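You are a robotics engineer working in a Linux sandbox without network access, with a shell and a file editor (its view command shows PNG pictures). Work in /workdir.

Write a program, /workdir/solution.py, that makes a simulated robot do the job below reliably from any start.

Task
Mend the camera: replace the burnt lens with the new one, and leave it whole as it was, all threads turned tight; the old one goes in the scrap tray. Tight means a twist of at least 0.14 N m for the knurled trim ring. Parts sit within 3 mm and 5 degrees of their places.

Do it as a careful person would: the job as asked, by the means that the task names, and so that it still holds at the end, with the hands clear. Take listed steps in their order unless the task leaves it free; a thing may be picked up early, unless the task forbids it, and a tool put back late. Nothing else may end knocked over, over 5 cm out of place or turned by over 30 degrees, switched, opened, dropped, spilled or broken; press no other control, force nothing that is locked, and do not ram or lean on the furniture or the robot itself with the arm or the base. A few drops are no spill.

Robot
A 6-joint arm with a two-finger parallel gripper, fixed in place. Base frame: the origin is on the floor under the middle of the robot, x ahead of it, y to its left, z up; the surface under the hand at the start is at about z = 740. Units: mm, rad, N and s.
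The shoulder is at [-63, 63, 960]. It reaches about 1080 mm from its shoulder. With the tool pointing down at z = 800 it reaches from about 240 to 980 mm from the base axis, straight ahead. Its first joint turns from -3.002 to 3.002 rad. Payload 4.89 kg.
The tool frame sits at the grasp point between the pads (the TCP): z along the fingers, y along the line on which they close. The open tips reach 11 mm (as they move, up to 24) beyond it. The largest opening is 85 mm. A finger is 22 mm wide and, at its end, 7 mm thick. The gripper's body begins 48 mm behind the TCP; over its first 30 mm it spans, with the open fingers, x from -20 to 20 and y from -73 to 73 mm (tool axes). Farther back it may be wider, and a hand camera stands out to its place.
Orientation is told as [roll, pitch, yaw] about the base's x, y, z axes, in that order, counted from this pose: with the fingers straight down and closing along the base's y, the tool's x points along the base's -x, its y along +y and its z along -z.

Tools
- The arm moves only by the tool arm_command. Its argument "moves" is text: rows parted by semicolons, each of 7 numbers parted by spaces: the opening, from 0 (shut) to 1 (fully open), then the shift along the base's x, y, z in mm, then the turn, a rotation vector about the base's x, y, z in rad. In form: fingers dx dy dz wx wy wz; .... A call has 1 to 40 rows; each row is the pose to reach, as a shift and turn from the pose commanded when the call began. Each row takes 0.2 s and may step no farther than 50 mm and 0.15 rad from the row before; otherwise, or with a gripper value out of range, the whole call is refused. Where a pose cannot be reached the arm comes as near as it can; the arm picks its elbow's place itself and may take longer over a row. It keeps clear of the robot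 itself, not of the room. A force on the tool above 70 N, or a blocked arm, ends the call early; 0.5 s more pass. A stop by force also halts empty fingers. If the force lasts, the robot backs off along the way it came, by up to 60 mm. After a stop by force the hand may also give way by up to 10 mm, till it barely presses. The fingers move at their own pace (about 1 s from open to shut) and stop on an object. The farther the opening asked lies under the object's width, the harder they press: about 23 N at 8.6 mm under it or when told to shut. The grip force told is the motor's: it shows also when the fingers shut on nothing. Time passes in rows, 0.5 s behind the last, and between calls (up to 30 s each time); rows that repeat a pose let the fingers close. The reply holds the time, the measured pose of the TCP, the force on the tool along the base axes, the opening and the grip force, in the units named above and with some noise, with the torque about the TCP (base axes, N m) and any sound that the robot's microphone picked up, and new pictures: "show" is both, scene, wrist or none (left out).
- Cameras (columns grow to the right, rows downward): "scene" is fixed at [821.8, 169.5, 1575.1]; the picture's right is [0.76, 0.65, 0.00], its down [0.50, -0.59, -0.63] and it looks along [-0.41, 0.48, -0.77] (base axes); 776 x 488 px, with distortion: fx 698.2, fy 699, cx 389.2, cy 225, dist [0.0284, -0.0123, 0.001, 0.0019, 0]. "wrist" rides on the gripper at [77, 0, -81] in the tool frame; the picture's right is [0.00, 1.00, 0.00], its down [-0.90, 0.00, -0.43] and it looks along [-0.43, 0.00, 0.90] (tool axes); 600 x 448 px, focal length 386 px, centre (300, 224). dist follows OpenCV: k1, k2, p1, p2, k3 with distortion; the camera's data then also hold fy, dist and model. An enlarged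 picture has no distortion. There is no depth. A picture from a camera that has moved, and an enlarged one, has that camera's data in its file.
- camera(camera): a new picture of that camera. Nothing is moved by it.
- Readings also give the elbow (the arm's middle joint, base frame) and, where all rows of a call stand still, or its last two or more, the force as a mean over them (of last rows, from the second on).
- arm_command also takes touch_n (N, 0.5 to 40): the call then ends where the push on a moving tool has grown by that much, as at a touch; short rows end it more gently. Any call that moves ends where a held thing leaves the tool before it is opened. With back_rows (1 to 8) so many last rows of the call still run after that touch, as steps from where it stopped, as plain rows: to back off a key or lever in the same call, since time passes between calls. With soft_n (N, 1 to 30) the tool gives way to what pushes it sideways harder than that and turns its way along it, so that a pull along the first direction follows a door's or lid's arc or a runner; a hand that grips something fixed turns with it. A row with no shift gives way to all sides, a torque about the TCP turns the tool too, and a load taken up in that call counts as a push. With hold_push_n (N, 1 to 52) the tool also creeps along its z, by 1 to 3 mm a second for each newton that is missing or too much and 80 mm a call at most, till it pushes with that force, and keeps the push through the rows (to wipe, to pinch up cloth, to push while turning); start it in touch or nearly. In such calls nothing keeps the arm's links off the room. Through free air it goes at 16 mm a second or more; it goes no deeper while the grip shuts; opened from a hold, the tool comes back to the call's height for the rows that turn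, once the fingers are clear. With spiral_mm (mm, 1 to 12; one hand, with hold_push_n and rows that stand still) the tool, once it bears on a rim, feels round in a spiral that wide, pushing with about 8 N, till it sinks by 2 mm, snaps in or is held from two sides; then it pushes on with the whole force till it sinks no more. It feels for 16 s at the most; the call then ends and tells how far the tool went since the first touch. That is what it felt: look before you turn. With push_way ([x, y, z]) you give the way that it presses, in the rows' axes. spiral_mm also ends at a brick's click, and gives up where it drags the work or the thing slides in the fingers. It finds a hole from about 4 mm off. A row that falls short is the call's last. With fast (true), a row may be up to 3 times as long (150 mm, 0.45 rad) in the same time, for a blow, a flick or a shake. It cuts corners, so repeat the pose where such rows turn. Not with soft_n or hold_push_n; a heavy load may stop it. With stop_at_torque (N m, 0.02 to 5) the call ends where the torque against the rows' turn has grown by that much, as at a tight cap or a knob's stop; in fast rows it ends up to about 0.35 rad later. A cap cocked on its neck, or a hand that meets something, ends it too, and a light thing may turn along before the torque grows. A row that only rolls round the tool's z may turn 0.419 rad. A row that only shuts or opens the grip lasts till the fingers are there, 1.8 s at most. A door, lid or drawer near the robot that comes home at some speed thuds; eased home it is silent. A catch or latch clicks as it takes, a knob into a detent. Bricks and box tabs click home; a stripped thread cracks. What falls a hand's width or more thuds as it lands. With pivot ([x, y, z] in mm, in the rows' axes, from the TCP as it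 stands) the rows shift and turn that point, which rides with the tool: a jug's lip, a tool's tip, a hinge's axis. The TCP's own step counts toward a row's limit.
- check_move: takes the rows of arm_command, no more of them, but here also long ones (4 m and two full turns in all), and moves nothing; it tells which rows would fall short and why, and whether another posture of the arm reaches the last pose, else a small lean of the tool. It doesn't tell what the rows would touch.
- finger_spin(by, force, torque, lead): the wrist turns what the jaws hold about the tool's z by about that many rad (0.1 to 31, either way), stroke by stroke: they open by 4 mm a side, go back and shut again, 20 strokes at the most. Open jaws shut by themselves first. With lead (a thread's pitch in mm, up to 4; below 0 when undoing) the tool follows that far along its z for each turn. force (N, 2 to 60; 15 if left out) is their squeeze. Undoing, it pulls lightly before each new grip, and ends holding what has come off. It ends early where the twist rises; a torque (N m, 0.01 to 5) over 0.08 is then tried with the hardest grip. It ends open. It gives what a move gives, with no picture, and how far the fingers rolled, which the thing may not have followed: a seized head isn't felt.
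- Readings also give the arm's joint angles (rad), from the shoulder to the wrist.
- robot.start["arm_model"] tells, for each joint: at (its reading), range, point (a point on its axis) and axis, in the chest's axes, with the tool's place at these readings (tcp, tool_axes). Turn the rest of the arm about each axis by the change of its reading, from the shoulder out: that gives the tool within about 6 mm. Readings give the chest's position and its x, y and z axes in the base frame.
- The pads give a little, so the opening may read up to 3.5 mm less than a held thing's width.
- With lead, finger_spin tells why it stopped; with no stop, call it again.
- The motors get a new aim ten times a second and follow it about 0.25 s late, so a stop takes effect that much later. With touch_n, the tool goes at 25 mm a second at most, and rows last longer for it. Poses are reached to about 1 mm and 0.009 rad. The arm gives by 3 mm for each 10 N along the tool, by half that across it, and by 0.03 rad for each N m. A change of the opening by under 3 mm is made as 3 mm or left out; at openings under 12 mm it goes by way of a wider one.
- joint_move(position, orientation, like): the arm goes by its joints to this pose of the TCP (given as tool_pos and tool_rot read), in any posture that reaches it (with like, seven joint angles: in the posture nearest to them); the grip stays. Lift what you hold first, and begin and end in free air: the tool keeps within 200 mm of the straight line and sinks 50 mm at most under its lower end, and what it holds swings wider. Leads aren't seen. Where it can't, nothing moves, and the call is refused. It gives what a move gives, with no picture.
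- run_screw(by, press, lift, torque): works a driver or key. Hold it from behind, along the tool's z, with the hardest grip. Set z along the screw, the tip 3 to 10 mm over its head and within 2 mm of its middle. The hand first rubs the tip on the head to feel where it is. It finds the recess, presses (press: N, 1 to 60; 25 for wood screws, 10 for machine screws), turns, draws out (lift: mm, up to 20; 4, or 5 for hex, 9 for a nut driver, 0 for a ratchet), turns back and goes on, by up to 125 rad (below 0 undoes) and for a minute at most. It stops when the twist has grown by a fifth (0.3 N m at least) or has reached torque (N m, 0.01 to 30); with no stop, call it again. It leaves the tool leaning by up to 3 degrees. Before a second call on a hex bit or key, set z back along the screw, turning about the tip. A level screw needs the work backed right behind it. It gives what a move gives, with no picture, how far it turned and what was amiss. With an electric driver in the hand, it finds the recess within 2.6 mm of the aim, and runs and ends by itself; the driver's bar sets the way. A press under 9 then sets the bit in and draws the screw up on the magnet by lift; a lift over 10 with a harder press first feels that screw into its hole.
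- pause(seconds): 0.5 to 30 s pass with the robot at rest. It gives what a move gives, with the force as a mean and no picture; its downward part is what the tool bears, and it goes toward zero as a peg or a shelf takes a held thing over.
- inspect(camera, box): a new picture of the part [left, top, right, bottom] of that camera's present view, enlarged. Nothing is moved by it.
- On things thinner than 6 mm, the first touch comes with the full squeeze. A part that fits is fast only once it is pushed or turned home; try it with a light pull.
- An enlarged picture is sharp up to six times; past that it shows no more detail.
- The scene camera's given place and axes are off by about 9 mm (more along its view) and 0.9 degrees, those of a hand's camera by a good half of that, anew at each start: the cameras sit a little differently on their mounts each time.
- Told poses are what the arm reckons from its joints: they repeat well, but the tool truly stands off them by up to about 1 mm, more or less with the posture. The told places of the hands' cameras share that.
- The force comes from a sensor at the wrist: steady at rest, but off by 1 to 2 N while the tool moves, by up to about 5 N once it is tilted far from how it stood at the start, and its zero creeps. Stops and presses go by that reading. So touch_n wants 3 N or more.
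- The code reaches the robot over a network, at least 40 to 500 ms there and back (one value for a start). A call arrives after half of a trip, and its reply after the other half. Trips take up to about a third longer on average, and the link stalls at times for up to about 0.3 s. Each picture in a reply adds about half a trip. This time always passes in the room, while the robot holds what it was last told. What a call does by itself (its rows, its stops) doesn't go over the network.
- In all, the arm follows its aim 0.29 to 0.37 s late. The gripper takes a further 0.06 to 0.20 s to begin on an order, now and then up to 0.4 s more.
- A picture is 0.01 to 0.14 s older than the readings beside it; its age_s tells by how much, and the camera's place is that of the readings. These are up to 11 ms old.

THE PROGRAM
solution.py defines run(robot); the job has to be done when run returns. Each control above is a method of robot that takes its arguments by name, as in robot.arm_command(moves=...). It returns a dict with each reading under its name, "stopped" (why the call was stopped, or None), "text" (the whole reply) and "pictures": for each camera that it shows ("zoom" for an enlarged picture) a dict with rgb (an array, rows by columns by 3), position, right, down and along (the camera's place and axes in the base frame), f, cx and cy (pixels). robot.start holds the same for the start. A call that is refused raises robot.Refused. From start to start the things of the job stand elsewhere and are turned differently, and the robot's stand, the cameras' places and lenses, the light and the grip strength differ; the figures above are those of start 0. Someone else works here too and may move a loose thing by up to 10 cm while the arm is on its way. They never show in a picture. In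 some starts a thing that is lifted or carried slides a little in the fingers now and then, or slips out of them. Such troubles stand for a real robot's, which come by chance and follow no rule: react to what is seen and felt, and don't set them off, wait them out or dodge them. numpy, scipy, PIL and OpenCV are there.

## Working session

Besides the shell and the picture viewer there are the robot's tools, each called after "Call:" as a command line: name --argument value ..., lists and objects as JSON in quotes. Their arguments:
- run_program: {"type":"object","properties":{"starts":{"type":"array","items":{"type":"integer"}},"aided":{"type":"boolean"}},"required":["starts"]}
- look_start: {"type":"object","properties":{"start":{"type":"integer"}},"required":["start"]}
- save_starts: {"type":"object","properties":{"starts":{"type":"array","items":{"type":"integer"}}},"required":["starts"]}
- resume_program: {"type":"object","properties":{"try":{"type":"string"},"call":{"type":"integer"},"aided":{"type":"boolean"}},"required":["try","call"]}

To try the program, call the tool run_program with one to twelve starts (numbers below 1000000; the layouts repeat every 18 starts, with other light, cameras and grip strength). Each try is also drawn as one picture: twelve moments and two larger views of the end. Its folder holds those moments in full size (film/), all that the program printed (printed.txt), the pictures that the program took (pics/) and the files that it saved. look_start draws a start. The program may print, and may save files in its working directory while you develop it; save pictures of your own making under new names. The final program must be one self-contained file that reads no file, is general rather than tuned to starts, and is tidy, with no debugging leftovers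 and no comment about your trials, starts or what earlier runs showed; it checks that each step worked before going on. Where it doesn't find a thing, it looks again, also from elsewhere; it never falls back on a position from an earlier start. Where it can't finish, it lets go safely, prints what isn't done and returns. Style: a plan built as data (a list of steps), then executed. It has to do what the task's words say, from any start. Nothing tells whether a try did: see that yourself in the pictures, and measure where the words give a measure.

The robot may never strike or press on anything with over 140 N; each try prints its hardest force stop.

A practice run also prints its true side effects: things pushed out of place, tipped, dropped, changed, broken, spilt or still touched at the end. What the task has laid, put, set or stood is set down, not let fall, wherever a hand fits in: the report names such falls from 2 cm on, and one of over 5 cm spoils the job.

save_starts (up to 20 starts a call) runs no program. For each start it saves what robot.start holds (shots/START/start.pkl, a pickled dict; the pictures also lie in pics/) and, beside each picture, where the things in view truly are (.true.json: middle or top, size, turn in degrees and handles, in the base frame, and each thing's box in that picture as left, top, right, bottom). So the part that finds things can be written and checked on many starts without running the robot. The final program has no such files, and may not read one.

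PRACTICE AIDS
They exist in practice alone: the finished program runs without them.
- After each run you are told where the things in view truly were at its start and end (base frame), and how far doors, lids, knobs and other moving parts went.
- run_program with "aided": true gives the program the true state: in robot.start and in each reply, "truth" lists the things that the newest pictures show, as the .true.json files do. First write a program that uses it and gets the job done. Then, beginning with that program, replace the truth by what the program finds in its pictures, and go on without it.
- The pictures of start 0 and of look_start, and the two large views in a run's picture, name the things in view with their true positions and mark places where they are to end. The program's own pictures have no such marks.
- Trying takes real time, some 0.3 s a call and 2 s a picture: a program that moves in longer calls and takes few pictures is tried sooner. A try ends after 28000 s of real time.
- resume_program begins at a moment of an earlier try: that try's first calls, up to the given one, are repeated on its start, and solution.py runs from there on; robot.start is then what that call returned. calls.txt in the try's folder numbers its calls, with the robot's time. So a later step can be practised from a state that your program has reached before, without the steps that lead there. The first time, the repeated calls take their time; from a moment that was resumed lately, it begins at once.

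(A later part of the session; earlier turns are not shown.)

```bash
cd /workdir && cat src/c_job.py
```

```text
# ---------------------------------------------------------------- the things on the bench

def discs(*sizes):
    """Points that fill level discs, each given by its radius and height."""
    filled = [np.vstack([grid(radius, 6), circle(radius, 24)[0]]) + height * UP for radius, height in sizes]
    return np.vstack([points[apart(points, UP) < size[0] + 0.1] for points, size in zip(filled, sizes)])


def slab(half_x, half_y, height):
    return grid(1.0, 0.125) * [half_x, half_y, 0] + height * UP


BASE_TOP = np.vstack([slab(50, 45, 8), slab(76, 14, 14), discs((33, 25), (25, 31.7))])
BASE_RESTS = [Pose.upright(np.zeros(3), yaw) for yaw in np.radians([0, 30, 60])]


@dataclass(eq=False)
class Thing:
    name: str
    outline: Callable
    top: np.ndarray         # points that bound it from above
    period: float           # the turn after which it looks the same, 0 if it is round
    steps: int              # how many turns within a period are tried when looking for it
    falls: tuple = ()       # tilts at which it may come to lie when it has fallen over
    sure: float = 0.55      # the share of its outline that has to lie on edges
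    green: bool = None      # tells the lenses apart
    pose: Pose = None       # where it was last seen

    @property
    def radius(self):
        return float(apart(self.top, UP).max())

    @property
    def height(self):
        return float(self.top[:, 2].max())

    @property
    def yaws(self):
        return np.arange(self.steps) * self.period / self.steps

    def middle(self, pose):
        return pose.apply(self.height / 2 * UP)

    def corners(self, pose):
        return pose.apply(np.vstack([self.top, self.top * [1, 1, 0]]))

    def rests(self, tilt):
        """The ways in which it may lie at a tilt on level ground at the origin."""
        yaws = self.yaws if abs(np.sin(tilt)) < 0.1 else np.arange(24) * np.pi / 12
        poses = [Pose(np.zeros(3), Rotation.from_euler("yz", [tilt, yaw]).as_matrix()) for yaw in yaws]
        return [pose.shifted(-at_height(self.middle(pose), self.corners(pose)[:, 2].min())) for pose in poses]

    def coloured_right(self, view, pose):
        if self.green is None:
            return True
        trace = Trace(view, self.outline, pose)
        board = (trace.uv - trace.normal * trace.scale)[trace.points[:, 2] < 6]
        red, green, _ = np.median(sample(view.blurred(0.8), board[None])[0], 0) if len(board) else (0, 0, 0)
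        return self.green == (green > 1.12 * red)


@dataclass(eq=False)
class Part(Thing):
    mounted_outline: Callable = None
    width: float = 0.0          # between the pads
    opening: float = 0.0        # to go round it
    closing: float = 0.0
    grip_height: float = 0.0    # of the TCP over its underside
    seat: float = 0.0           # height of its underside over the bench when it is in place
    entry: float = 0.0          # height at which it may first meet what it goes on
    guided: float = 0.0         # from this far over its seat it slides home by itself
    home: Pose = None           # how it sat in the camera


def lens(name, green):
    return Part(name, partial(lens_outline, board_shade=GREENER if green else ANY),
                np.vstack([slab(12, 12, 5.5), discs((7, 24))]), np.pi / 2, 6, (1.83, np.pi), green=green,
                mounted_outline=partial(lens_outline, board_shade=GREENER if green else REDDER, sunk=4),
                width=14, opening=30, closing=0, grip_height=33, seat=26, entry=32, guided=1.3)


def fit_base(view, outline, guess, yaws):
    """Fits the base to a view that may not be calibrated yet."""
    poses = [Pose.upright(guess.position + rise * UP, yaw) for yaw in yaws for rise in (-10, 0, 10)]
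    guesses = [pose for _, pose in match(view, outline, poses, grid(24, 2), 1.5, count=3, spacing=0)]
    return best_fit([view], outline, guesses, np.diag([3, 3, 8, 0.01, 0.01, 0.1]), (4, 2.5, 1.5, 0.8))


def fit_level(view, thing, place, yaw, radius):
    """Fits a thing that stands upright at a known height, within `radius` of a place."""
    yaws = np.unique(np.linspace(0, thing.period, 3 * thing.steps, endpoint=False))
    poses = [Pose.upright(place, yaw + turn) for turn in yaws]
    guesses = match(view, thing.outline, poses, grid(radius, 1.2), 0.8, count=3, spacing=0)
    return best_fit([view], thing.outline, [pose for _, pose in guesses], LEVEL)


def fit_askew(view, thing, guess, radius):
    """Fits a thing that may lie higher than guessed, or lean on something."""
    towards = (view.eye - guess.position) / (view.eye - guess.position)[2]
    tilts = [np.zeros(3), *circle(0.22, 6)[0], *circle(0.45, 10)[0]]
    poses = [guess.spun(yaw).nudged(np.array([*rise * towards, *tilt]))
             for yaw in thing.yaws for tilt in tilts for rise in (-5, 0, 6, 13, 22)]
    guesses = match(view, thing.outline, poses, grid(radius, 1.6), 1.0, count=10, spacing=0)
    return best_fit([view], thing.outline, [guess] + [pose for _, pose in guesses], LOOSE)


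class BenchMap:
    """Which places round the camera were seen to be bare bench."""

    CELL = 3.0

    def __init__(self, centre):
        cells = centre + grid(420, self.CELL)
        self.cells = cells.reshape(int(np.sqrt(len(cells))), -1, 3)
        self.range = apart(self.cells, centre)
        self.seen = np.zeros(self.range.shape, bool)
        self.plain = self.seen.copy()
        self.tint = None

    def read(self, view):
        """The places that a view shows, and those of them that are smooth and of the bench's tint."""
        light = np.log(view.blurred(1.5) + 8)
        uv = view.project(self.cells)
        shown = view.shows(uv)
        steep = ndimage.maximum_filter(np.hypot(*np.gradient(light, axis=(0, 1))).max(-1), 3)
        smooth = shown & (sample(steep, uv) < 0.03)
        tint = sample(light[..., ::2] - light[..., 1:2], uv)
        if self.tint is None:
            self.tint = np.median(tint[smooth & (self.range < 220)], 0)
        return shown, smooth & (np.linalg.norm(tint - self.tint, axis=-1) < 0.17)

    def add(self, view):
        shown, plain = self.read(view)
        self.seen |= shown
        self.plain |= plain

    def strike_out(self, view, spot, radius):
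        """Takes in what has come to stand near a spot.  Tells whether there was anything."""
        shown, plain = self.read(view)
        taken = ndimage.binary_opening(shown & ~plain) & (apart(self.cells, spot) < radius)
        self.plain &= ~taken
        return taken.any()

    def clutter(self):
        """Edge points of the things that are no part of the job."""
        taken = ndimage.binary_opening(self.seen & ~self.plain)
        return self.cells[taken & ~ndimage.binary_erosion(taken)][::2]

    def room(self):
        """For each place, its distance from all that is not the bare bench round the camera."""
        labels = ndimage.label(ndimage.binary_opening(self.plain, iterations=3))[0]
        bench = np.isin(labels, labels[self.range < 110]) & (labels > 0)
        return ndimage.distance_transform_edt(np.pad(bench, 1))[1:-1, 1:-1] * self.CELL


def clearance(tool, opening, points):
    """How near the hand comes to any of the points on its way in; below zero if it meets one."""
    boxes = np.vstack([finger_boxes(opening), [[[-45, -75, 0], [45, 75, -48]], [[40, -30, 0], [105, 30, -60]]]])
    boxes[:, 0, 2] = -400
    local = tool.local(points)[:, None]
    beyond = np.maximum(boxes[:, 0] - local, local - boxes[:, 1])
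    distance = np.linalg.norm(np.maximum(beyond, 0), axis=-1) + np.minimum(beyond.max(-1), 0)
    return float(distance.min(initial=100.0))


def fingertips(tool, opening):
    return tool.apply([[x, y, tip_reach(opening)] for x in (-11, 11) for y in (-opening / 2 - 7, opening / 2 + 7)])


def leaning(axis, most=np.pi):
    """The least turn that brings the vertical onto an axis, or towards it by `most` rad."""
    hinge = np.cross(UP, axis)
    return Rotation.from_rotvec(unit(hinge) * min(most, np.arctan2(np.linalg.norm(hinge), axis[2]))).as_matrix()


# ---------------------------------------------------------------- the job

class Job:
    def __init__(self, robot):
        self.robot = robot
        self.arm = Arm(robot)
        self.camera = WristCamera(self.arm)
        self.base = self.bench = self.held = self.grip = None
        self.home_yaw = 0.0
        self.sightings = []
        self.trim = Part("trim ring", trim_outline, discs((29.5, 13.9)), np.pi / 10, 4, (np.pi,),
                         mounted_outline=partial(trim_outline, mounted=True),
                         width=58.5, opening=72, closing=48, grip_height=20.5, seat=26.6, entry=48, guided=20)
        self.dome = Part("dome", dome_outline, discs((25.3, 2), (23.3, 17), (20.5, 27), (14, 35), (5, 39.5)),
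                         0.0, 1, (1.7, np.pi), sure=0.42, mounted_outline=partial(cap_outline, count=160),
                         width=46, opening=65, closing=43, grip_height=28, seat=32, entry=42, guided=4)
        self.lamp = Part("lamp ring", lamp_outline, discs((19, 7.7), (16.5, 9)), np.pi / 6, 4, (np.pi,),
                         mounted_outline=lamp_outline,
                         width=37.5, opening=52, closing=28, grip_height=24, seat=32, entry=50, guided=10)
        self.old_lens, self.new_lens = lens("burnt lens", green=False), lens("new lens", green=True)
        self.tray = Thing("scrap tray", tray_outline, rectangle(60, 55, 20, span=1)[0] + 26 * UP, np.pi, 12, sure=0.4)
        self.things = [self.trim, self.dome, self.lamp, self.old_lens, self.new_lens, self.tray]

    # ------------------------------------------------------------ getting about

    @property
    def bench_height(self):
        return self.base.position[2]

    def upright(self, turn=0.0):
        """The aim with the fingers straight down and the hand turned from its usual yaw."""
        return np.array([0, 0, self.home_yaw + turn])

    def aim_of(self, tool):
        aim = Rotation.from_matrix(tool.turn @ FINGERS_DOWN).as_euler("xyz")
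        aim[2] = self.home_yaw + wrap(aim[2] - self.home_yaw)
        return aim

    def standing(self):
        return [thing for thing in self.things if thing.pose and thing is not self.held]

    def obstacles(self, but=None):
        return np.vstack([self.base.apply(BASE_TOP)]
                         + [thing.corners(thing.pose) for thing in self.standing() if thing is not but])

    def travel(self, point, aim, lowest=0.0):
        """Goes over a point, clear of all that may stand on the way and with the TCP not below `lowest`."""
        here, points = self.arm.position, self.obstacles()
        way = (point - here)[:2]
        share = np.clip((points - here)[:, :2] @ way / max(way @ way, 1e-6), 0, 1)
        near = points[apart(points, here[:2] + share[:, None] * way) < 80]
        loose = [thing.height for thing in self.standing() if apart(thing.pose.position, self.base.position) > 5]
        hang = max(25.0, self.held.corners(self.grip)[:, 2].max()) if self.held else 25.0
        height = near[:, 2].max(initial=self.bench_height + max(loose + [26])) + 9 + hang
        if here[2] < height - 2:
            self.arm.go(at_height(here, height), pace=15)
        self.arm.go(at_height(point, max(height, lowest)), aim, pace=20 if self.held else 40)

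    def stand_back(self, point, back, height, side=0.0):
        """Takes the hand to where its camera overlooks a point."""
        ahead = heading(self.home_yaw)
        station = at_height(point - back * ahead + side * np.cross(UP, ahead), self.bench_height + height)
        for _ in range(8):
            if self.arm.reaches(station, self.upright()):
                break
            station -= 25 * unit(at_height(station, 0))
        self.travel(station, self.upright(), station[2])

    def best_hand(self, part, pose):
        """The pose of the tool for gripping a part that leaves most room for the fingers."""
        known, clutter = (points[apart(points, pose.position) < 140]
                          for points in (self.obstacles(but=part), self.bench.clutter()))
        axis = pose.axis if pose.tilt > 0.05 else UP

        def merit(choice):
            tool, cost = choice
            room = min(clearance(tool, opening, known) for opening in (part.opening, part.width))
            ground = fingertips(tool, part.width)[:, 2].min() - self.bench_height
            return (min(room, 10) + 10 * min(room, 0) + 10 * min(ground, 0) - cost
                    + 0.3 * np.clip(clearance(tool, part.opening, clutter + 10 * UP), 0, 10)
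                    + 0.05 * np.clip(clearance(tool, part.opening, clutter + 200 * UP), 0, 20))

        choices = [(Pose(pose.position + (part.grip_height + extra) * axis,
                         leaning(axis) @ tool_pose(UP, self.upright(turn)).turn), abs(turn) + 1.5 * extra)
                   for turn in np.radians(np.arange(-90, 91, 15)) for extra in (0, 2, 4)]
        return max(choices, key=merit)[0]

    # ------------------------------------------------------------ the camera's base and the bench

    def find_camera(self):
        scene = View(self.robot.camera(camera="scene")["pictures"]["scene"])
        guesses = sweep(scene, base_outline, BASE_RESTS, BENCH_HEIGHT * UP, 1050, pace=4, count=3)
        places = [pose.position for score, pose in guesses if score > 0.65]
        start = np.arctan2(self.arm.position[1], self.arm.position[0])
        places += [at_height(800 * heading(start + turn), BENCH_HEIGHT) for turn in (0, -0.4, 0.4, -0.8)]
        for place in places:
            self.base, self.home_yaw = Pose.upright(place), np.arctan2(place[1], place[0])
            self.stand_back(place, 90, 190)
            for _, guess in sweep(self.camera.wide(), base_outline, BASE_RESTS, place, 200, pace=4, count=2):
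                view = self.camera.close_up(guess.position, 90, margin=8)
                pose, quality = fit_base(view, base_outline, guess, np.radians(np.arange(-90, 90, 7.5)))
                if quality > 0.5:
                    self.base = Pose.upright(at_height(pose.position, BENCH_HEIGHT), pose.yaw)
                    self.home_yaw = np.arctan2(pose.position[1], pose.position[0])
                    self.sightings = [(view, base_outline, pose)]
                    self.assume_whole()
                    return
        raise Trouble("the camera is not to be seen")

    def assume_whole(self):
        for part in (self.trim, self.dome, self.lamp, self.old_lens):
            part.pose = self.base.shifted(part.seat * UP)

    def sight_base(self, outline, stations):
        """Adds views of the base from some stations (shift, turn) and calibrates the camera anew."""
        for shift, turn in stations:
            self.arm.go(self.base.position + shift, self.upright(turn))
            view = self.camera.close_up(self.base.position + 15 * UP, 75, margin=6)
            pose, quality = fit_base(view, outline, self.base, [self.base.yaw])
            if quality > 0.4:
                self.sightings.append((view, outline, pose))
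< truncated lines 299-437 >
...a part was last seen standing on the camera's axis."""
        return part is not self.held and apart(part.pose.position, self.base.position) < 3 and part.pose.tilt < 0.07

    def seated(self, part):
        rise = part.pose.position[2] - self.bench_height - part.seat
        square = part is not self.new_lens or abs(wrap(part.pose.yaw - self.base.yaw, part.period)) < 0.08
        return self.in_camera(part) and square and -2 < rise < 2 + THREAD_RISE * (part is self.trim)

    def hover_over(self, part):
        """Brings the open hand over a part, wherever it now is, and gives the tool's pose for the grip."""
        for _ in range(6):
            self.arm.set_fingers(part.opening)
            last = part.pose
            if last.tilt > 0.7:
                raise Trouble(f"the {part.name} has fallen over")
            if self.in_camera(part):
                tool = tool_pose(last.position + part.grip_height * UP, self.upright())
                self.travel(tool.position, self.upright())
                pose = self.check_mounted(part)
            else:
                tool = self.best_hand(part, last)
                over = tool.position - (part.height + 32 - part.grip_height) * tool.axis
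                self.travel(over, self.aim_of(tool), over[2])
                self.arm.go(over, pace=5, touch=8)
                pose = self.examine(part, last)
            self.confirm(part, pose)
            if pose and np.linalg.norm(pose.position - last.position) < 4 and pose.axis @ last.axis > 0.99:
                return tool.shifted(pose.position - last.position)
        raise Trouble(f"the {part.name} does not stay in one place")

    def check_mounted(self, part):
        """The pose of a part that should sit in its place, from a close-up; None if it is not there."""
        expected = Pose.upright(self.base.position + part.seat * UP, part.pose.yaw)
        view = self.camera.close_up(part.middle(expected), part.radius + 12)
        poses = [expected.shifted(height * UP).spun(yaw) for height in (0, 3, 7, 12, 17) for yaw in part.yaws]
        guesses = [pose for _, pose in match(view, part.mounted_outline, poses, grid(3, 0.75), 0.5, 4, 0)]
        askew, better = best_fit([view], part.mounted_outline, [expected, *guesses], LOOSE)
        places = [expected.position, (expected.position + at_height(askew.position, expected.position[2])) / 2]
        level = [Pose.upright(place, pose.yaw) for place in places for pose in (expected, askew)]
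        pose, quality = best_fit([view], part.mounted_outline, level, LEVEL)
        if better > quality + 0.1 or (part is self.trim and better > quality - 0.05):
            pose, quality = askew, better
            if part is self.dome:
                pose = Pose.upright(part.middle(askew) - part.height / 2 * UP)
        return pose.spun_like(expected, part.period) if quality > 0.47 else None

    # ------------------------------------------------------------ handling

    def held_pose(self):
        return self.arm.tool.carry(self.grip)

    def reach_round(self, part):
        """Puts the open fingers round a part."""
        tool = self.hover_over(part)
        part.home = part.home or part.pose
        self.arm.settle(tool.apply(tool.local(self.arm.position) * UP), 1.0)
        touched = self.arm.lower(tool.position, pace=2.5, touch=6, leg=15, back=-tool.axis)
        if touched and np.linalg.norm(self.arm.position - tool.position) > 3:
            raise Trouble(f"the fingers have met something on their way round the {part.name}")
        self.arm.settle(tool.position, 0.5)

    def take_hold(self, part):
        self.arm.set_fingers(part.closing)
        if abs(self.arm.gap - part.width) > 3.5 or not self.arm.holds():
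            self.arm.set_fingers(part.opening)
            raise Trouble(f"the fingers have missed the {part.name}")
        self.arm.gripping = True
        self.held, self.grip = part, self.arm.tool.relative(part.pose)
        self.grip.position[1] -= part.middle(self.grip)[1]

    def pick_up(self, part):
        if self.held is not part:
            self.reach_round(part)
            self.take_hold(part)
        foot = self.held_pose().position
        clear = self.bench_height + (part.entry + 4 if apart(foot, self.base.position) < 30 else 15)
        if foot[2] < clear:
            if self.arm.move(self.arm.position + (clear - foot[2]) * UP, pace=3, touch=40):
                raise Trouble(f"the {part.name} does not come free")
        self.measure_grip()

    def measure_grip(self):
        """Sees how the held part sits in the fingers, where it may have slid or swung."""
        part, tool, last = self.held, self.arm.tool, self.held_pose()
        outline = part.outline
        if part is self.dome:
            outline = partial(outline, squeeze=max(0.0, 1 - self.arm.gap / 46.9) * self.grip.turn[1])
        view = self.camera.close_up(part.middle(last), part.radius + 18)
        x, y, z = tool.turn.T
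        still = np.zeros(3)
        slight = np.array([[*0.3 * x, *still], [*0.7 * y, *still], [*still, *0.1 * last.axis]])
        slid = np.vstack([slight, [[*3 * x, *still], [*3 * z, *still], [*still, *0.1 * y], [*still, *0.01 * x]]])
        spun = [last.spun(spin) for spin in (part.yaws if part is self.trim else [0])]
        swung = [pose.nudged(np.array([*still, *swing * y]))
                 for swing in np.radians(np.arange(-40, 41, 5)) for pose in spun]
        guesses = match(view, outline, swung, grid(15, 1.2) @ np.array([x, z, y]), 0.8, count=4, spacing=0)
        pose, quality = best_fit([view], outline, spun, slight)
        other, better = best_fit([view], outline, [pose] + [guess for _, guess in guesses], slid)
        if better > quality + 0.12:
            pose, quality = other, better
        if quality > 0.7 * part.sure:
            self.grip = tool.relative(pose.spun_like(last, part.period))

    def hand_for(self, target, most=0.4):
        """The pose of the tool that brings the held part to an upright pose, leaning by `most` rad at most."""
        hanging = FINGERS_DOWN @ self.grip.turn
        lean = leaning(hanging[:, 2], most if hanging[2, 2] < np.cos(0.025) else 0).T
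        yaw = target.yaw - Pose(UP, leaning(hanging[:, 2]).T @ hanging).yaw
        turn = Pose.upright(UP, yaw).turn @ lean @ FINGERS_DOWN
        return Pose(target.position - turn @ self.grip.position, turn)

    def turn_needed(self, target):
        """How far from its usual yaw the hand has to turn to bring the held part to a pose."""
        return self.aim_of(self.hand_for(target))[2] - self.home_yaw

    def release(self):
        part = self.held
        part.pose, self.held = self.held_pose(), None
        self.arm.set_fingers(part.opening)
        self.arm.go(self.arm.position - (part.height + 32 - part.grip_height) * self.arm.tool.axis, pace=8)

    def set_down(self, spot):
        """Stands the held part on a level surface and sees that it has stayed there."""
        part, target = self.held, Pose.upright(spot)
        self.measure_grip()
        turn = self.aim_of(self.best_hand(part, target))[2] - self.home_yaw
        tool = self.hand_for(target.spun(turn - self.turn_needed(target)))
        lowest = np.vstack([part.corners(tool.carry(self.grip)), fingertips(tool, self.arm.gap)])[:, 2].min()
        down = tool.position + (spot[2] - lowest) * UP
        self.arm.go(at_height(down, self.arm.position[2]), self.aim_of(tool))
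        touched = self.arm.lower(down + 4 * UP, pace=3, touch=5) or self.arm.lower(down - 6 * UP, pace=0.8, touch=3.5)
        if not touched or self.arm.position[2] > down[2] + 10:
            self.arm.go(self.arm.position + 25 * UP)
            self.bench.plain &= apart(self.bench.cells, spot) > 10
            raise Trouble(f"the {part.name} has not come to stand")
        self.release()
        part.pose = Pose.upright(at_height(part.pose.position, spot[2]), part.pose.yaw)
        part.pose = self.examine(part, part.pose) or part.pose

    def insert(self, seat):
        """Feels the held part into its place, trying a little to each side if it does not go in."""
        part = self.held
        hover = (part.entry + 3 - part.seat) * UP
        ahead = heading(self.arm.aim[2])
        for forth, side in SEARCH_PATTERN:
            self.measure_grip()
            target = seat.shifted(forth * ahead + side * np.cross(UP, ahead))
            tool = self.hand_for(target)
            if np.abs(self.aim_of(tool) - self.arm.aim).max() > 0.01:
                self.arm.go(at_height(tool.position, self.arm.position[2]), self.aim_of(tool))
            down = target.position - self.arm.tool.turn @ self.grip.position
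            self.arm.settle(down, 0.6)
            if self.arm.position[2] < (down + hover)[2] + 1 or not self.arm.lower(down + hover, 3, 5, leg=12):
                self.arm.settle(down, 0.25)
                self.arm.lower(down - 1.5 * UP, pace=1, touch=3.5, leg=5)
            if self.arm.position[2] - down[2] < part.guided:
                return
            self.arm.go(self.arm.position + 4 * UP, pace=4)
        self.lay_aside(part)
        raise Trouble(f"the {part.name} does not go in")

    # ------------------------------------------------------------ the steps

    def unscrew(self, part):
        if not self.in_camera(part):
            return
        self.reach_round(part)
        for _ in range(3):
            if "come off" in self.arm.spin(by=-25, force=30, lead=-THREAD_PITCH):
                part.pose = Pose.upright(self.arm.position - (part.grip_height + 1) * UP)
                self.take_hold(part)
                return
        self.arm.set_fingers(part.opening)
        raise Trouble(f"the {part.name} has not come off its thread")

    def lay_aside(self, part):
        self.pick_up(part)
        self.set_down(self.free_spot(part.radius))

    def in_tray(self, part):
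        x, y, z = self.tray.pose.local(part.middle(part.pose))
        return part is not self.held and abs(x) < 52 and abs(y) < 47 and z < 22

    def scrap(self, part):
        if not self.in_tray(part):
            self.pick_up(part)
            self.find_tray()
            self.travel(self.tray.pose.position, self.upright())
            self.set_down(at_height(self.tray.pose.position, self.bench_height + TRAY_FLOOR))
        self.check_scrap(part)

    def check_scrap(self, part):
        self.arm.set_fingers(FULL_OPENING)
        self.find_tray()
        self.confirm(part, self.examine(part, part.pose))
        if not self.in_tray(part):
            raise Trouble(f"the {part.name} is not in the tray")

    def install(self, part, guide):
        """Puts a part in its place, turned as it was and centred on the part that guides it."""
        if self.seated(part):
            return
        self.pick_up(part)
        centre = guide.pose.position if guide else self.base.position
        seat = Pose.upright(at_height(centre, self.bench_height + part.seat), part.home.yaw)
        if abs(self.turn_needed(seat)) > 1.1 or part is self.trim:
            seat = seat.spun_like(seat.spun(-self.turn_needed(seat)), part.period)
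        tool = self.hand_for(seat)
        self.travel(tool.position, self.aim_of(tool))
        self.insert(seat)
        self.release()
        self.confirm(part, self.check_mounted(part))
        if not self.seated(part):
            raise Trouble(f"the {part.name} does not sit right")

    def tighten(self, part):
        self.install(part, None)
        self.reach_round(part)
        for _ in range(3):
            stop = self.arm.spin(by=20, force=20, lead=THREAD_PITCH, torque=TIGHTENING_TORQUE)
            if stop:
                break
        self.arm.set_fingers(FULL_OPENING)
        self.arm.go(self.arm.position + 45 * UP, pace=8)
        self.arm.go(aim=self.upright())
        self.confirm(part, self.check_mounted(part))
        if "torque asked for" not in stop or not self.seated(part) or (part.pose.position - part.home.position)[2] > 1.2:
            self.unscrew(part)
            raise Trouble(f"the {part.name} has not gone tight on its seat")

    def withdraw(self):
        self.stand_back(self.base.position, 150, 190)

    # ------------------------------------------------------------ when things go wrong

    def take_stock(self):
        """Finds out whether the part is still in the fingers."""
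        self.arm.gripping = False
        self.arm.move()
        if self.held and not self.arm.holds():
            pose = self.held_pose()
            self.held.pose = Pose.upright(at_height(pose.position, self.bench_height), pose.yaw)
            lost, self.held = self.held, None
            self.arm.go(self.arm.position + 15 * UP)
            self.arm.set_fingers(FULL_OPENING)
            self.search(lost)
        self.arm.gripping = self.held is not None

    def attempt(self, action, *arguments):
        for trial in range(6):
            try:
                if trial:
                    self.take_stock()
                action(self, *arguments)
                return True
            except (Trouble, self.robot.Refused) as trouble:
                print("Trouble:", trouble)
        return False

    def let_go(self):
        """Lowers the held part until it rests on whatever is under it, and opens the fingers."""
        if self.held:
            self.arm.lower(at_height(self.arm.position, self.bench_height + 15), pace=2, touch=4)
            self.release()

    def give_up(self):
        if self.held and not self.attempt(Job.lay_aside, self.held):
            self.attempt(Job.let_go)
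        self.attempt(Job.withdraw)


def plan(job):
    return [
        ("find the camera", Job.find_camera),
        ("calibrate the wrist camera", Job.calibrate_camera),
        ("find the tray, the new lens and free room", Job.survey),
        ("feel the height of the bench", Job.feel_bench),
        ("unscrew the trim ring", Job.unscrew, job.trim),
        ("lay the trim ring aside", Job.lay_aside, job.trim),
        ("lay the dome aside", Job.lay_aside, job.dome),
        ("lay the lamp ring aside", Job.lay_aside, job.lamp),
        ("put the burnt lens in the scrap tray", Job.scrap, job.old_lens),
        ("measure the empty socket", Job.measure_socket),
        ("put the new lens in", Job.install, job.new_lens, None),
        ("put the lamp ring back", Job.install, job.lamp, job.new_lens),
        ("put the dome back", Job.install, job.dome, job.lamp),
        ("put the trim ring back", Job.install, job.trim, None),
        ("turn the trim ring tight", Job.tighten, job.trim),
        ("see that the burnt lens is still in the tray", Job.scrap, job.old_lens),
        ("take the hand away", Job.withdraw),
    ]


def run(robot):
    job = Job(robot)
    steps = plan(job)
    for index, (description, *step) in enumerate(steps):
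        if not job.attempt(*step):
            job.give_up()
            print("Not done:", "; ".join(later[0] for later in steps[index:]))
            return
    print("The camera is mended.")
```

```bash
cd /workdir && cat src/z_dev.py; cat rs.sh; cat build.sh; cat h_trim.py; cat dv.py; cat rep.py; cat lg.sh; cat ed.py
```

```text
# ---- practice only
import pickle, time, traceback
_run = run
import builtins
_LOG = open('log.txt', 'w')
def print(*a, **k):
    builtins.print(*a, file=_LOG, flush=True)
    if str(a[0]).startswith(('Trouble', 'Not done', 'The camera', 'Traceback', '!')): builtins.print(*a)
_NAMES = {"trim ring": "knurled trim ring", "dome": "clear dome", "scrap tray": "wdc scrap"}
_S = dict(truth={}, calls=0, views=[], depth=0, job=None, t=0)
class _Robot:
    def __init__(s, r):
        s.r = r; s.Refused = r.Refused; s.start = RESUME['reply'] if RESUME else r.start; s.seen(r.start)
    def seen(s, r):
        _S['t'] = r.get('time_s', _S['t'])
        for t in r.get('truth') or []:
            o = _S['truth'].get(t['name']); j = _S['job']
            k = 'centre' if 'centre' in t else 'top'
            h = j and j.held and _NAMES.get(j.held.name, j.held.name)
            if o and t['name'] not in (h, 'leaflet', _S.get('lastheld')) and k in t and np.linalg.norm(np.subtract(o[k], t[k])) > 5:
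                print('   MOVED', t['name'], o[k], '->', t[k], t.get('yaw'), t.get('tilt'), 'call', _S['calls'])
            _S['truth'][t['name']] = t
        if _S['job'] and r.get('pictures'): _S['lastheld'] = _S['job'].held and _NAMES.get(_S['job'].held.name, _S['job'].held.name)
    def __getattr__(s, n):
        f = getattr(s.r, n)
        def g(**k):
            _S['calls'] += 1
            r = f(**k); s.seen(r)
            if n == 'finger_spin': print('   spin', k, r['stopped'], r['tool_pos'], r['tool_rot'], r.get('fingers rolled'), r['opening'])
            elif r.get('stopped'): print('   stop@%d' % _S['calls'], r['stopped'].replace('the force on the tool changed by as much as was asked', 'touch').split('; the commanded')[0][:150], r['tool_pos'], r['force'], r['opening'])
            if n != 'check_move':
                for l in r['text'].split('\n'):
                    if 'sound' in l or 'heard' in l or 'out of reach' in l or 'microphone' in l: print('   note@%d' % _S['calls'], l[:140])
            return r
        return g
def _tr(name):
    t = _S['truth'].get(_NAMES.get(name, name))
    return t and ' TRUE %s foot %s yaw %s tilt %s' % ((t.get('centre') or t['top'])[:2], t.get('foot_top_z', [0])[0], t.get('yaw'), t.get('tilt')) or ''
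def _f(v):
    if isinstance(v, Pose): return '<%.1f %.1f %.1f y%.0f t%.1f>' % (*v.position, np.degrees(v.yaw), np.degrees(v.tilt))
    if isinstance(v, Thing): return v.name
    if isinstance(v, (tuple, list)): return '(' + ' '.join(_f(q) for q in v) + ')'
    if isinstance(v, np.ndarray): return str(v.round(2).tolist())
    if isinstance(v, float): return '%.2f' % v
    return '' if isinstance(v, View) or callable(v) else str(v)
def _wrap(name):
    f = getattr(Job, name)
    def g(self, *a, **k):
        _S['q'] = []
        r = f(self, *a, **k)
        th = next((q for q in a if isinstance(q, Thing)), self.held)
        if name == 'measure_grip':
            ax = self.grip.axis
            print('   grip@%d' % _S['calls'], th.name, '[%.2f %.2f %.2f]' % tuple(self.grip.position), 'pitch %.1f roll %.1f' % (np.degrees(np.arctan2(ax[0], -ax[2])), np.degrees(ax[1])), 'q', _S['q'], 'gap', self.arm.gap, _f(self.held_pose()), _tr(th.name))
        elif name == 'free_spot': print('   spot@%d' % _S['calls'], _f(r))
        else: print('   %s@%d' % (name, _S['calls']), th and th.name, _f(r), 'q', _S['q'], _tr(th.name) if th else '')
        return r
    setattr(Job, name, g)
for _n in ('examine', 'check_mounted', 'measure_grip', 'free_spot'): _wrap(_n)
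_bf = best_fit
def best_fit(*a, **k):
    r = _bf(*a, **k); _S.setdefault('q', []).append(round(r[1], 2)); return r
_cal = calibrate
def calibrate(*a, **k):
    r = _cal(*a, **k); print('   cal', r[0].round(3).tolist(), _f(r[1]), np.round(r[2], 2)); return r
_view = WristCamera.view
def _v(self, picture, margin):
    n = _S['calls']; j = _S['job']
    cv2.imwrite('v%03d.png' % n, np.asarray(picture['rgb'])[..., ::-1])
    _S['views'].append(dict(call=n, file='v%03d.png' % n, pic={k: np.array(v).tolist() for k, v in picture.items() if k != 'rgb'}, fix=self.fix.tolist(), tool=self.arm.reply['tool_pos'], rot=self.arm.reply['tool_rot'], gap=self.arm.gap, margin=margin, truth=dict(_S['truth']), held=j.held and j.held.name, base=j.base and [j.base.position.tolist(), j.base.yaw], grip=j.held and [j.grip.position.tolist(), j.grip.turn.tolist()]))
    return _view(self, picture, margin)
WristCamera.view = _v
_init = Job.__init__
def _i(self, robot): _init(self, robot); _S['job'] = self
Job.__init__ = _i
_plan = plan
def _pk(p): return p and (p.position.tolist(), p.turn.tolist())
def _un(p): return p and Pose(*p)
def _save(j, index):
    b = j.bench
    st = dict(index=index, fix=j.camera.fix.tolist(), base=_pk(j.base), home_yaw=float(j.home_yaw), held=j.held and j.held.name, grip=_pk(j.grip), aim=j.arm.aim.tolist(), opening=j.arm.opening, reply={k: j.arm.reply[k] for k in ('opening', 'tool_pos', 'tool_rot', 'joint angles')},
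              things={t.name: (_pk(t.pose), (isinstance(t, Part) or None), _pk(getattr(t, 'home', None))) for t in j.things}, truth=_S['truth'],
              bench=b and (b.cells[140, 140].tolist(), np.packbits(b.seen).tobytes(), np.packbits(b.plain).tobytes(), b.tint.tolist()))
    pickle.dump(st, open('state%03d.pkl' % _S['calls'], 'wb'))
def _load(j, st):
    j.camera.fix = np.array(st['fix']); j.base = _un(st['base']); j.home_yaw = st['home_yaw']; j.grip = _un(st['grip']); j.arm.aim = np.array(st['aim']); j.arm.opening = st['opening']
    for t in j.things:
        p, m, h = st['things'][t.name]; t.pose = _un(p)
        if m is not None: t.home = _un(h)
        if t.name == st['held']: j.held = t; j.arm.gripping = True
    c, seen, plain, tint = st['bench']; b = j.bench = BenchMap(np.array(c)); b.tint = np.array(tint)
    b.seen, b.plain = (np.unpackbits(np.frombuffer(q, np.uint8))[:b.seen.size].reshape(b.seen.shape) > 0 for q in (seen, plain))
    _S['truth'] = st['truth']
    j.measure_socket_done = True
RESUME = None
def HOOK(job, steps): pass
def plan(job):
    def named(i, d, f):
        def g(*a):
            print('== %s @%d t=%.0f cpu=%.0f' % (d, _S['calls'], _S['t'], time.process_time())); _S['step'] = i; _save(job, i); return f(*a)
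        return g
    steps = [(d, named(i, d, f), *a) for i, (d, f, *a) in enumerate(_plan(job))]
    if RESUME:
        _load(job, RESUME); steps = steps[RESUME['index']:]
        steps = HOOK(job, steps) or steps
    return steps
_stock = Job.take_stock
def _ts(self):
    _save(self, _S['step']); print('   stock@%d' % _S['calls'], self.held and self.held.name, self.arm.position, self.arm.gap); _stock(self)
Job.take_stock = _ts
def run(robot):
    try: _run(_Robot(robot))
    except Exception: print(traceback.format_exc())
    finally:
        pickle.dump(_S['views'], open('views.pkl', 'wb'))
        b = _S['job'].bench
        if b is not None: cv2.imwrite('map.png', np.dstack([b.seen * 80, b.plain * 120, np.clip(b.room() * 3, 0, 255)]).astype(np.uint8))
#!/bin/sh
# rs.sh RUN CALL [hookfile]: dev build that resumes from a saved state
cd /workdir; ./build.sh
python3 - "$@" <<'P'
import sys
b=open('runs/%s/state%03d.pkl'%(sys.argv[1],int(sys.argv[2])),'rb').read()
s='\nRESUME = pickle.loads(%r)\n'%b
if len(sys.argv)>3: s+=open(sys.argv[3]).read()
open('solution.py','a').write(s)
P
python3 -c "import solution"
#!/bin/sh
cd /workdir
cat src/a_vision.py src/b_arm.py src/c_job.py > final.py
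if [ "$1" = final ]; then cp final.py solution.py; else cat final.py src/z_dev.py > solution.py; fi
python3 -c "import solution" 
def _gaps(job):
    part = job.trim
    job.reach_round(part)
    for c in (58, 57, 55, 52, 48):
        job.arm.set_fingers(c); print('! closing', c, 'gap', job.arm.gap, job.arm.reply['grip_force'])
        job.arm.set_fingers(66)
    job.arm.go(job.arm.position + 30 * UP)
def _probe(job, closing):
    part = job.trim; part.closing = closing
    job.pick_up(part)
    print('! closing', closing, 'gap', job.arm.gap, job.arm.reply['grip_force'])
    seat = Pose.upright(at_height(job.base.position, job.bench_height + part.seat), 0)
    seat = seat.spun(-job.turn_needed(seat))
    tool = job.hand_for(seat); job.travel(tool.position, job.aim_of(tool)); job.measure_grip()
    ahead = heading(job.arm.aim[2]); side = np.cross(UP, ahead)
    down = seat.position - job.arm.tool.turn @ job.grip.position
    job.arm.go(down + 27 * UP, pace=3)
    for f, s in [(0, 0), (0, 0), (0, .7), (0, -.7), (0, .7), (0, 0), (.7, 0), (-.7, 0), (.7, 0), (-1.2, 0), (1.2, 0), (0, 0), (0, 1.2), (0, -1.2), (0, 0)]:
        p = down + f * ahead + s * side
        job.arm.settle(p, 0.2)
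        t = job.arm.lower(p + 11 * UP, pace=1, touch=3.5, leg=6)
        d = job.arm.position - down; F = job.arm.reply['force']; T = job.arm.reply['torque']
        job.arm.go(at_height(job.arm.position, down[2] + 25), pace=3)
        v = job.camera.close_up(job.base.position + 50 * UP, 45)
        dp, q = best_fit([v], job.dome.mounted_outline, [job.base.shifted(32 * UP + o) for o in grid(1, 1)], LEVEL)
        e = dp.position - job.base.position
        print('!', (f, s), 'HIT' if t else 'in ', round(d @ ahead, 2), round(d @ side, 2), 'foot', round(d[2] + part.seat, 1), F, T, 'dome after', round(e @ ahead, 1), round(e @ side, 1), round(q, 2), _tr('dome')[6:])
    job.measure_grip()
    job.arm.go(job.arm.position + 30 * UP)
    job.set_down(job.free_spot(part.radius))
def HOOK(job, steps):
    return [('gaps', _gaps), ('firm', _probe, 48), ('light', _probe, 55.5)]
import sys,pickle,glob
sys.path.insert(0,'/workdir')
from final import *
import final as F
from mont import mont
def load(run):
    run=sorted(glob.glob(f'/workdir/runs/{run}*'),key=len)[0]
    V={e['call']:e for e in pickle.load(open(run+'/views.pkl','rb'))}
    for e in V.values(): e['path']=run+'/'+e['file']
    return V
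def tool(e): return tool_pose(e['tool'],e['rot'])
def view(e,fix=None):
    p=dict(e['pic']);p['rgb']=cv2.imread(e['path'])[...,::-1]
    v=View(p,np.array(e['fix']) if fix is None else fix);v.cover_fingers(tool(e),e['gap'],e['margin']);return v
def base(e): return Pose.upright(*e['base'])
def true(e,name):
    t=e['truth'][name]
    return Pose.upright([*t['centre'][:2],t['foot_top_z'][0]] if 'centre' in t else [*t['top'][:2],740],np.radians(t['yaw']))
def draw(v,outline=None,pose=None,reach=1.2,text=''):
    im=np.clip(v.rgb*(130/v.rgb.mean())**.7,0,255).astype(np.uint8)[...,::-1].copy()
    if outline:
        t=Trace(v,outline,pose)
        if len(t.uv):
            t.seek(max(reach,4/t.scale))
            for p,m,w in zip(t.uv,t.misses(pose),t.weight):
                cv2.circle(im,tuple(int(round(q*16)) for q in p),20,(0,255,0) if abs(m)<max(.3,1/t.scale) and w>.5 else (0,0,255),-1,cv2.LINE_AA,4)
    cv2.putText(im,str(text),(5,18),0,.55,(0,255,255),1)
    return im
def fmt(v): return '<%.2f %.2f %.2f y%.1f t%.1f>' % (*v.position, np.degrees(v.yaw), np.degrees(v.tilt))
import sys,re,glob,os
for d in sorted(glob.glob('/workdir/runs/%s_*'%sys.argv[1]),key=lambda s:int(s.split('start')[1])):
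    out=[];hits=0;step='';ng=0
    for l in open(d+'/log.txt'):
        l=l.rstrip()
        if l.startswith('=='): step=l; ng=0
        if re.search('Trouble|Not done|Traceback|note@',l) or ('MOVED' in l and not re.search(r'MOVED knurled trim ring .* 78\d.0\]',l)): out.append(l.strip()[:170])
        if 'stop@' in l and 'touch' not in l: out.append(l.strip()[:200])
        m=re.match(r'\s+grip@(\d+) (.*?) \[(.*?)\] pitch (\S+) roll (\S+) q (\[.*?\])',l)
        if m:
            ng+=1
            p=[float(x) for x in m[3].split()]; nom={'trim ring':21.4,'dome':28.2,'lamp ring':24,'burnt lens':33,'new lens':33}[m[2]]
            if abs(p[0])>1.8 or abs(p[2]-nom)>2 or abs(float(m[4]))>2: out.append('SLID '+l.strip().split(' gap')[0])
            if ng==3: out.append('retry in '+step)
        if 'None q' in l: hits+=1
    print('##',os.path.basename(d),step[:40],'misses',hits)
    for o in out[:14]: print('    ',o)
#!/bin/sh
for r in "$@"; do d=/workdir/runs/$r; [ -d $d ] || d=$(ls -d /workdir/runs/$r* | head -1); echo "#### $d"; f=$d/log.txt; [ -f $f ] || f=$d/printed.txt; sed 's/stopped in row [0-9]*: touch/touch/' $f | cut -c1-190; done
def sub(path,pairs):
    s=open(path).read()
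    for a,b in pairs:
        assert s.count(a)==1,(s.count(a),a)
        s=s.replace(a,b)
    open(path,'w').write(s)
```

```bash
cd /workdir && sed -n 295,442p src/c_job.py
```

```text
            view = self.camera.close_up(self.base.position + 15 * UP, 75, margin=6)
            pose, quality = fit_base(view, outline, self.base, [self.base.yaw])
            if quality > 0.4:
                self.sightings.append((view, outline, pose))
        self.camera.fix, self.base, qualities = calibrate(self.sightings, self.base, self.camera.fix)
        self.sightings = [(view, outline, None) for view, outline, _ in self.sightings]
        if len(qualities) < 4 or np.median(qualities) < 0.45:
            raise Trouble("the views of the base do not agree")

    def calibrate_camera(self):
        ahead = heading(self.home_yaw)
        side, high = np.cross(UP, ahead), 100 * UP
        self.travel(self.base.position - 50 * ahead, self.upright(), self.bench_height + 110)
        self.sight_base(base_outline, [(high - 30 * ahead + 45 * side, 0), (high - 30 * ahead - 45 * side, 0),
                                       (high, -np.pi / 2), (high, np.pi / 2), (high, 0)])
        self.assume_whole()

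    def measure_socket(self):
        self.arm.set_fingers(60)
        self.travel(self.base.position, self.upright())
        self.sight_base(partial(base_outline, closed=False),
                        [(70 * UP, -np.pi / 2), (70 * UP, np.pi / 2), (90 * UP, 0), (60 * UP, 0)])
        self.new_lens.home = self.base

    def overlook(self):
        """Wide views of the whole workplace, one at a time."""
        for back, side in ((90, 0), (200, -140), (280, 0), (200, 140)):
            self.stand_back(self.base.position, back, 210, side)
            yield self.look_round()

    def survey(self):
        views = []
        for view in self.overlook():
            views.append(view)
            for thing in (self.tray, self.new_lens):
                thing.pose = thing.pose or self.spot(thing, view, self.base.position, 320)
        for thing in (self.tray, self.new_lens):
            if not thing.pose:
                self.search(thing)
        self.bench = BenchMap(self.base.position)
        for view in views:
            for thing in self.things:
                view.cover(thing.corners(thing.pose), margin=7)
            view.cover(self.base.apply(np.vstack([BASE_TOP, BASE_TOP * [1, 1, 0]])), margin=7)
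            self.bench.add(view)

    def feel_bench(self):
        self.arm.set_fingers(30)
        spot = self.free_spot(25)
        if not self.arm.lower(spot + (tip_reach(30) + 6) * UP, pace=3, touch=5):
            if not self.arm.lower(spot + (tip_reach(30) - 12) * UP, pace=0.8, touch=3.5):
                raise Trouble("the bench is not where it seemed to be")
        rise = self.arm.position[2] - tip_reach(self.arm.gap) - self.bench_height
        self.arm.go(self.arm.position + 20 * UP)
        self.base = self.base.shifted(rise * UP)
        self.camera.fix[:3] -= rise * self.camera.mount.turn[2]
        for thing in self.things:
            thing.pose = thing.pose.shifted(rise * UP)

    def free_spot(self, radius):
        """Takes the hand over bare bench with room for a part and the fingers, and gives that spot."""
        for _ in range(6):
            cells, room = self.bench.cells.reshape(-1, 3), self.bench.room().ravel()
            cells, room = cells[room > radius + 10][::5], room[room > radius + 10][::5]
            room = np.minimum(room, cKDTree(self.obstacles()[:, :2]).query(cells[:, :2])[0])
            outward = apart(cells, UP) - apart(self.base.position, UP)
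            cost = (apart(cells, self.base.position) + np.maximum(outward + 50, 0)
                    + 6 * np.maximum(radius + 45 - room, 0))
            choices = (at_height(cell, self.bench_height) for cell in cells[np.argsort(cost)[:200:10]])
            spot = next((spot for spot in choices if self.arm.reaches(spot + 100 * UP, self.upright())), None)
            if spot is None:
                break
            self.travel(spot, self.upright())
            if not self.bench.strike_out(self.look_round(), spot, radius + 12):
                return spot
        raise Trouble("there is no free place on the bench")

    # ------------------------------------------------------------ finding things

    def mask_held(self, view):
        if self.held:
            view.cover(self.held.corners(self.held_pose()), margin=6)
        return view

    def look_round(self):
        return self.mask_held(self.camera.wide(margin=4))

    def examine(self, thing, guess, radius=10):
        """The pose of a thing that lies about as guessed, from a close-up; None if it is not there."""
        view = self.mask_held(self.camera.close_up(thing.middle(guess), thing.radius + radius + 8))
        pose, quality = guess, 0.0
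        if guess.tilt < 0.6 and guess.position[2] < self.bench_height + 12:
            pose, quality = fit_level(view, thing, at_height(guess.position, self.bench_height), guess.yaw, radius)
        if quality < thing.sure + 0.15 and thing is not self.tray:
            askew, better = fit_askew(view, thing, guess, radius)
            if better > quality + 0.15 and thing.corners(askew)[:, 2].min() > self.bench_height - 6:
                pose, quality = askew, better
        if quality < thing.sure or not thing.coloured_right(view, pose):
            return None
        return pose.spun_like(thing.pose or guess, thing.period)

    def spot(self, thing, view, centre, radius, tilt=0.0):
        """Looks for a thing in a wide view and makes sure of it in a close-up."""
        centre, pace = at_height(centre, self.bench_height), max(2.5, thing.radius / 12)
        guesses = sweep(view, thing.outline, thing.rests(tilt), centre, radius, pace, count=3)
        poses = (self.examine(thing, guess) for score, guess in guesses if score > 0.25)
        return next((pose for pose in poses if pose), None)

    def sightings_of(self, thing):
        """Tries one place after the other: on the camera, round the thing's last place, everywhere."""
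        centre = (thing.pose or self.base).position
        if isinstance(thing, Part) and thing.pose and apart(centre, self.base.position) < 50:
            self.stand_back(self.base.position, 10, 110)
            yield self.check_mounted(thing)
            yield self.examine(thing, self.base.shifted((thing.seat + 4) * UP), 16)
        for tilts in ((0,), thing.falls):
            for back, side in ((0, 0), (90, 0), (30, -80)):
                self.stand_back(centre, back, 170, side)
                yield from (self.spot(thing, self.look_round(), centre, 150, tilt) for tilt in tilts)
        for view in self.overlook():
            yield from (self.spot(thing, view, self.base.position, 400, tilt) for tilt in (0, *thing.falls))

    def search(self, thing):
        if not self.held:
            self.arm.set_fingers(FULL_OPENING)
        pose = next((pose for pose in self.sightings_of(thing) if pose), None)
        if not pose:
            raise Trouble(f"the {thing.name} is not to be seen")
        thing.pose = pose

    def confirm(self, thing, pose):
        """Notes where a thing was seen, or searches for it if it was not."""
        if pose:
            thing.pose = pose
        else:
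            self.search(thing)

    def find_tray(self):
        self.stand_back(self.tray.pose.position, 30, 130)
        self.confirm(self.tray, self.examine(self.tray, self.tray.pose, 15))

    def in_camera(self, part):
        """Whether a part was last seen standing on the camera's axis."""
        return part is not self.held and apart(part.pose.position, self.base.position) < 3 and part.pose.tilt < 0.07

    def seated(self, part):
        rise = part.pose.position[2] - self.bench_height - part.seat
        square = part is not self.new_lens or abs(wrap(part.pose.yaw - self.base.yaw, part.period)) < 0.08
```

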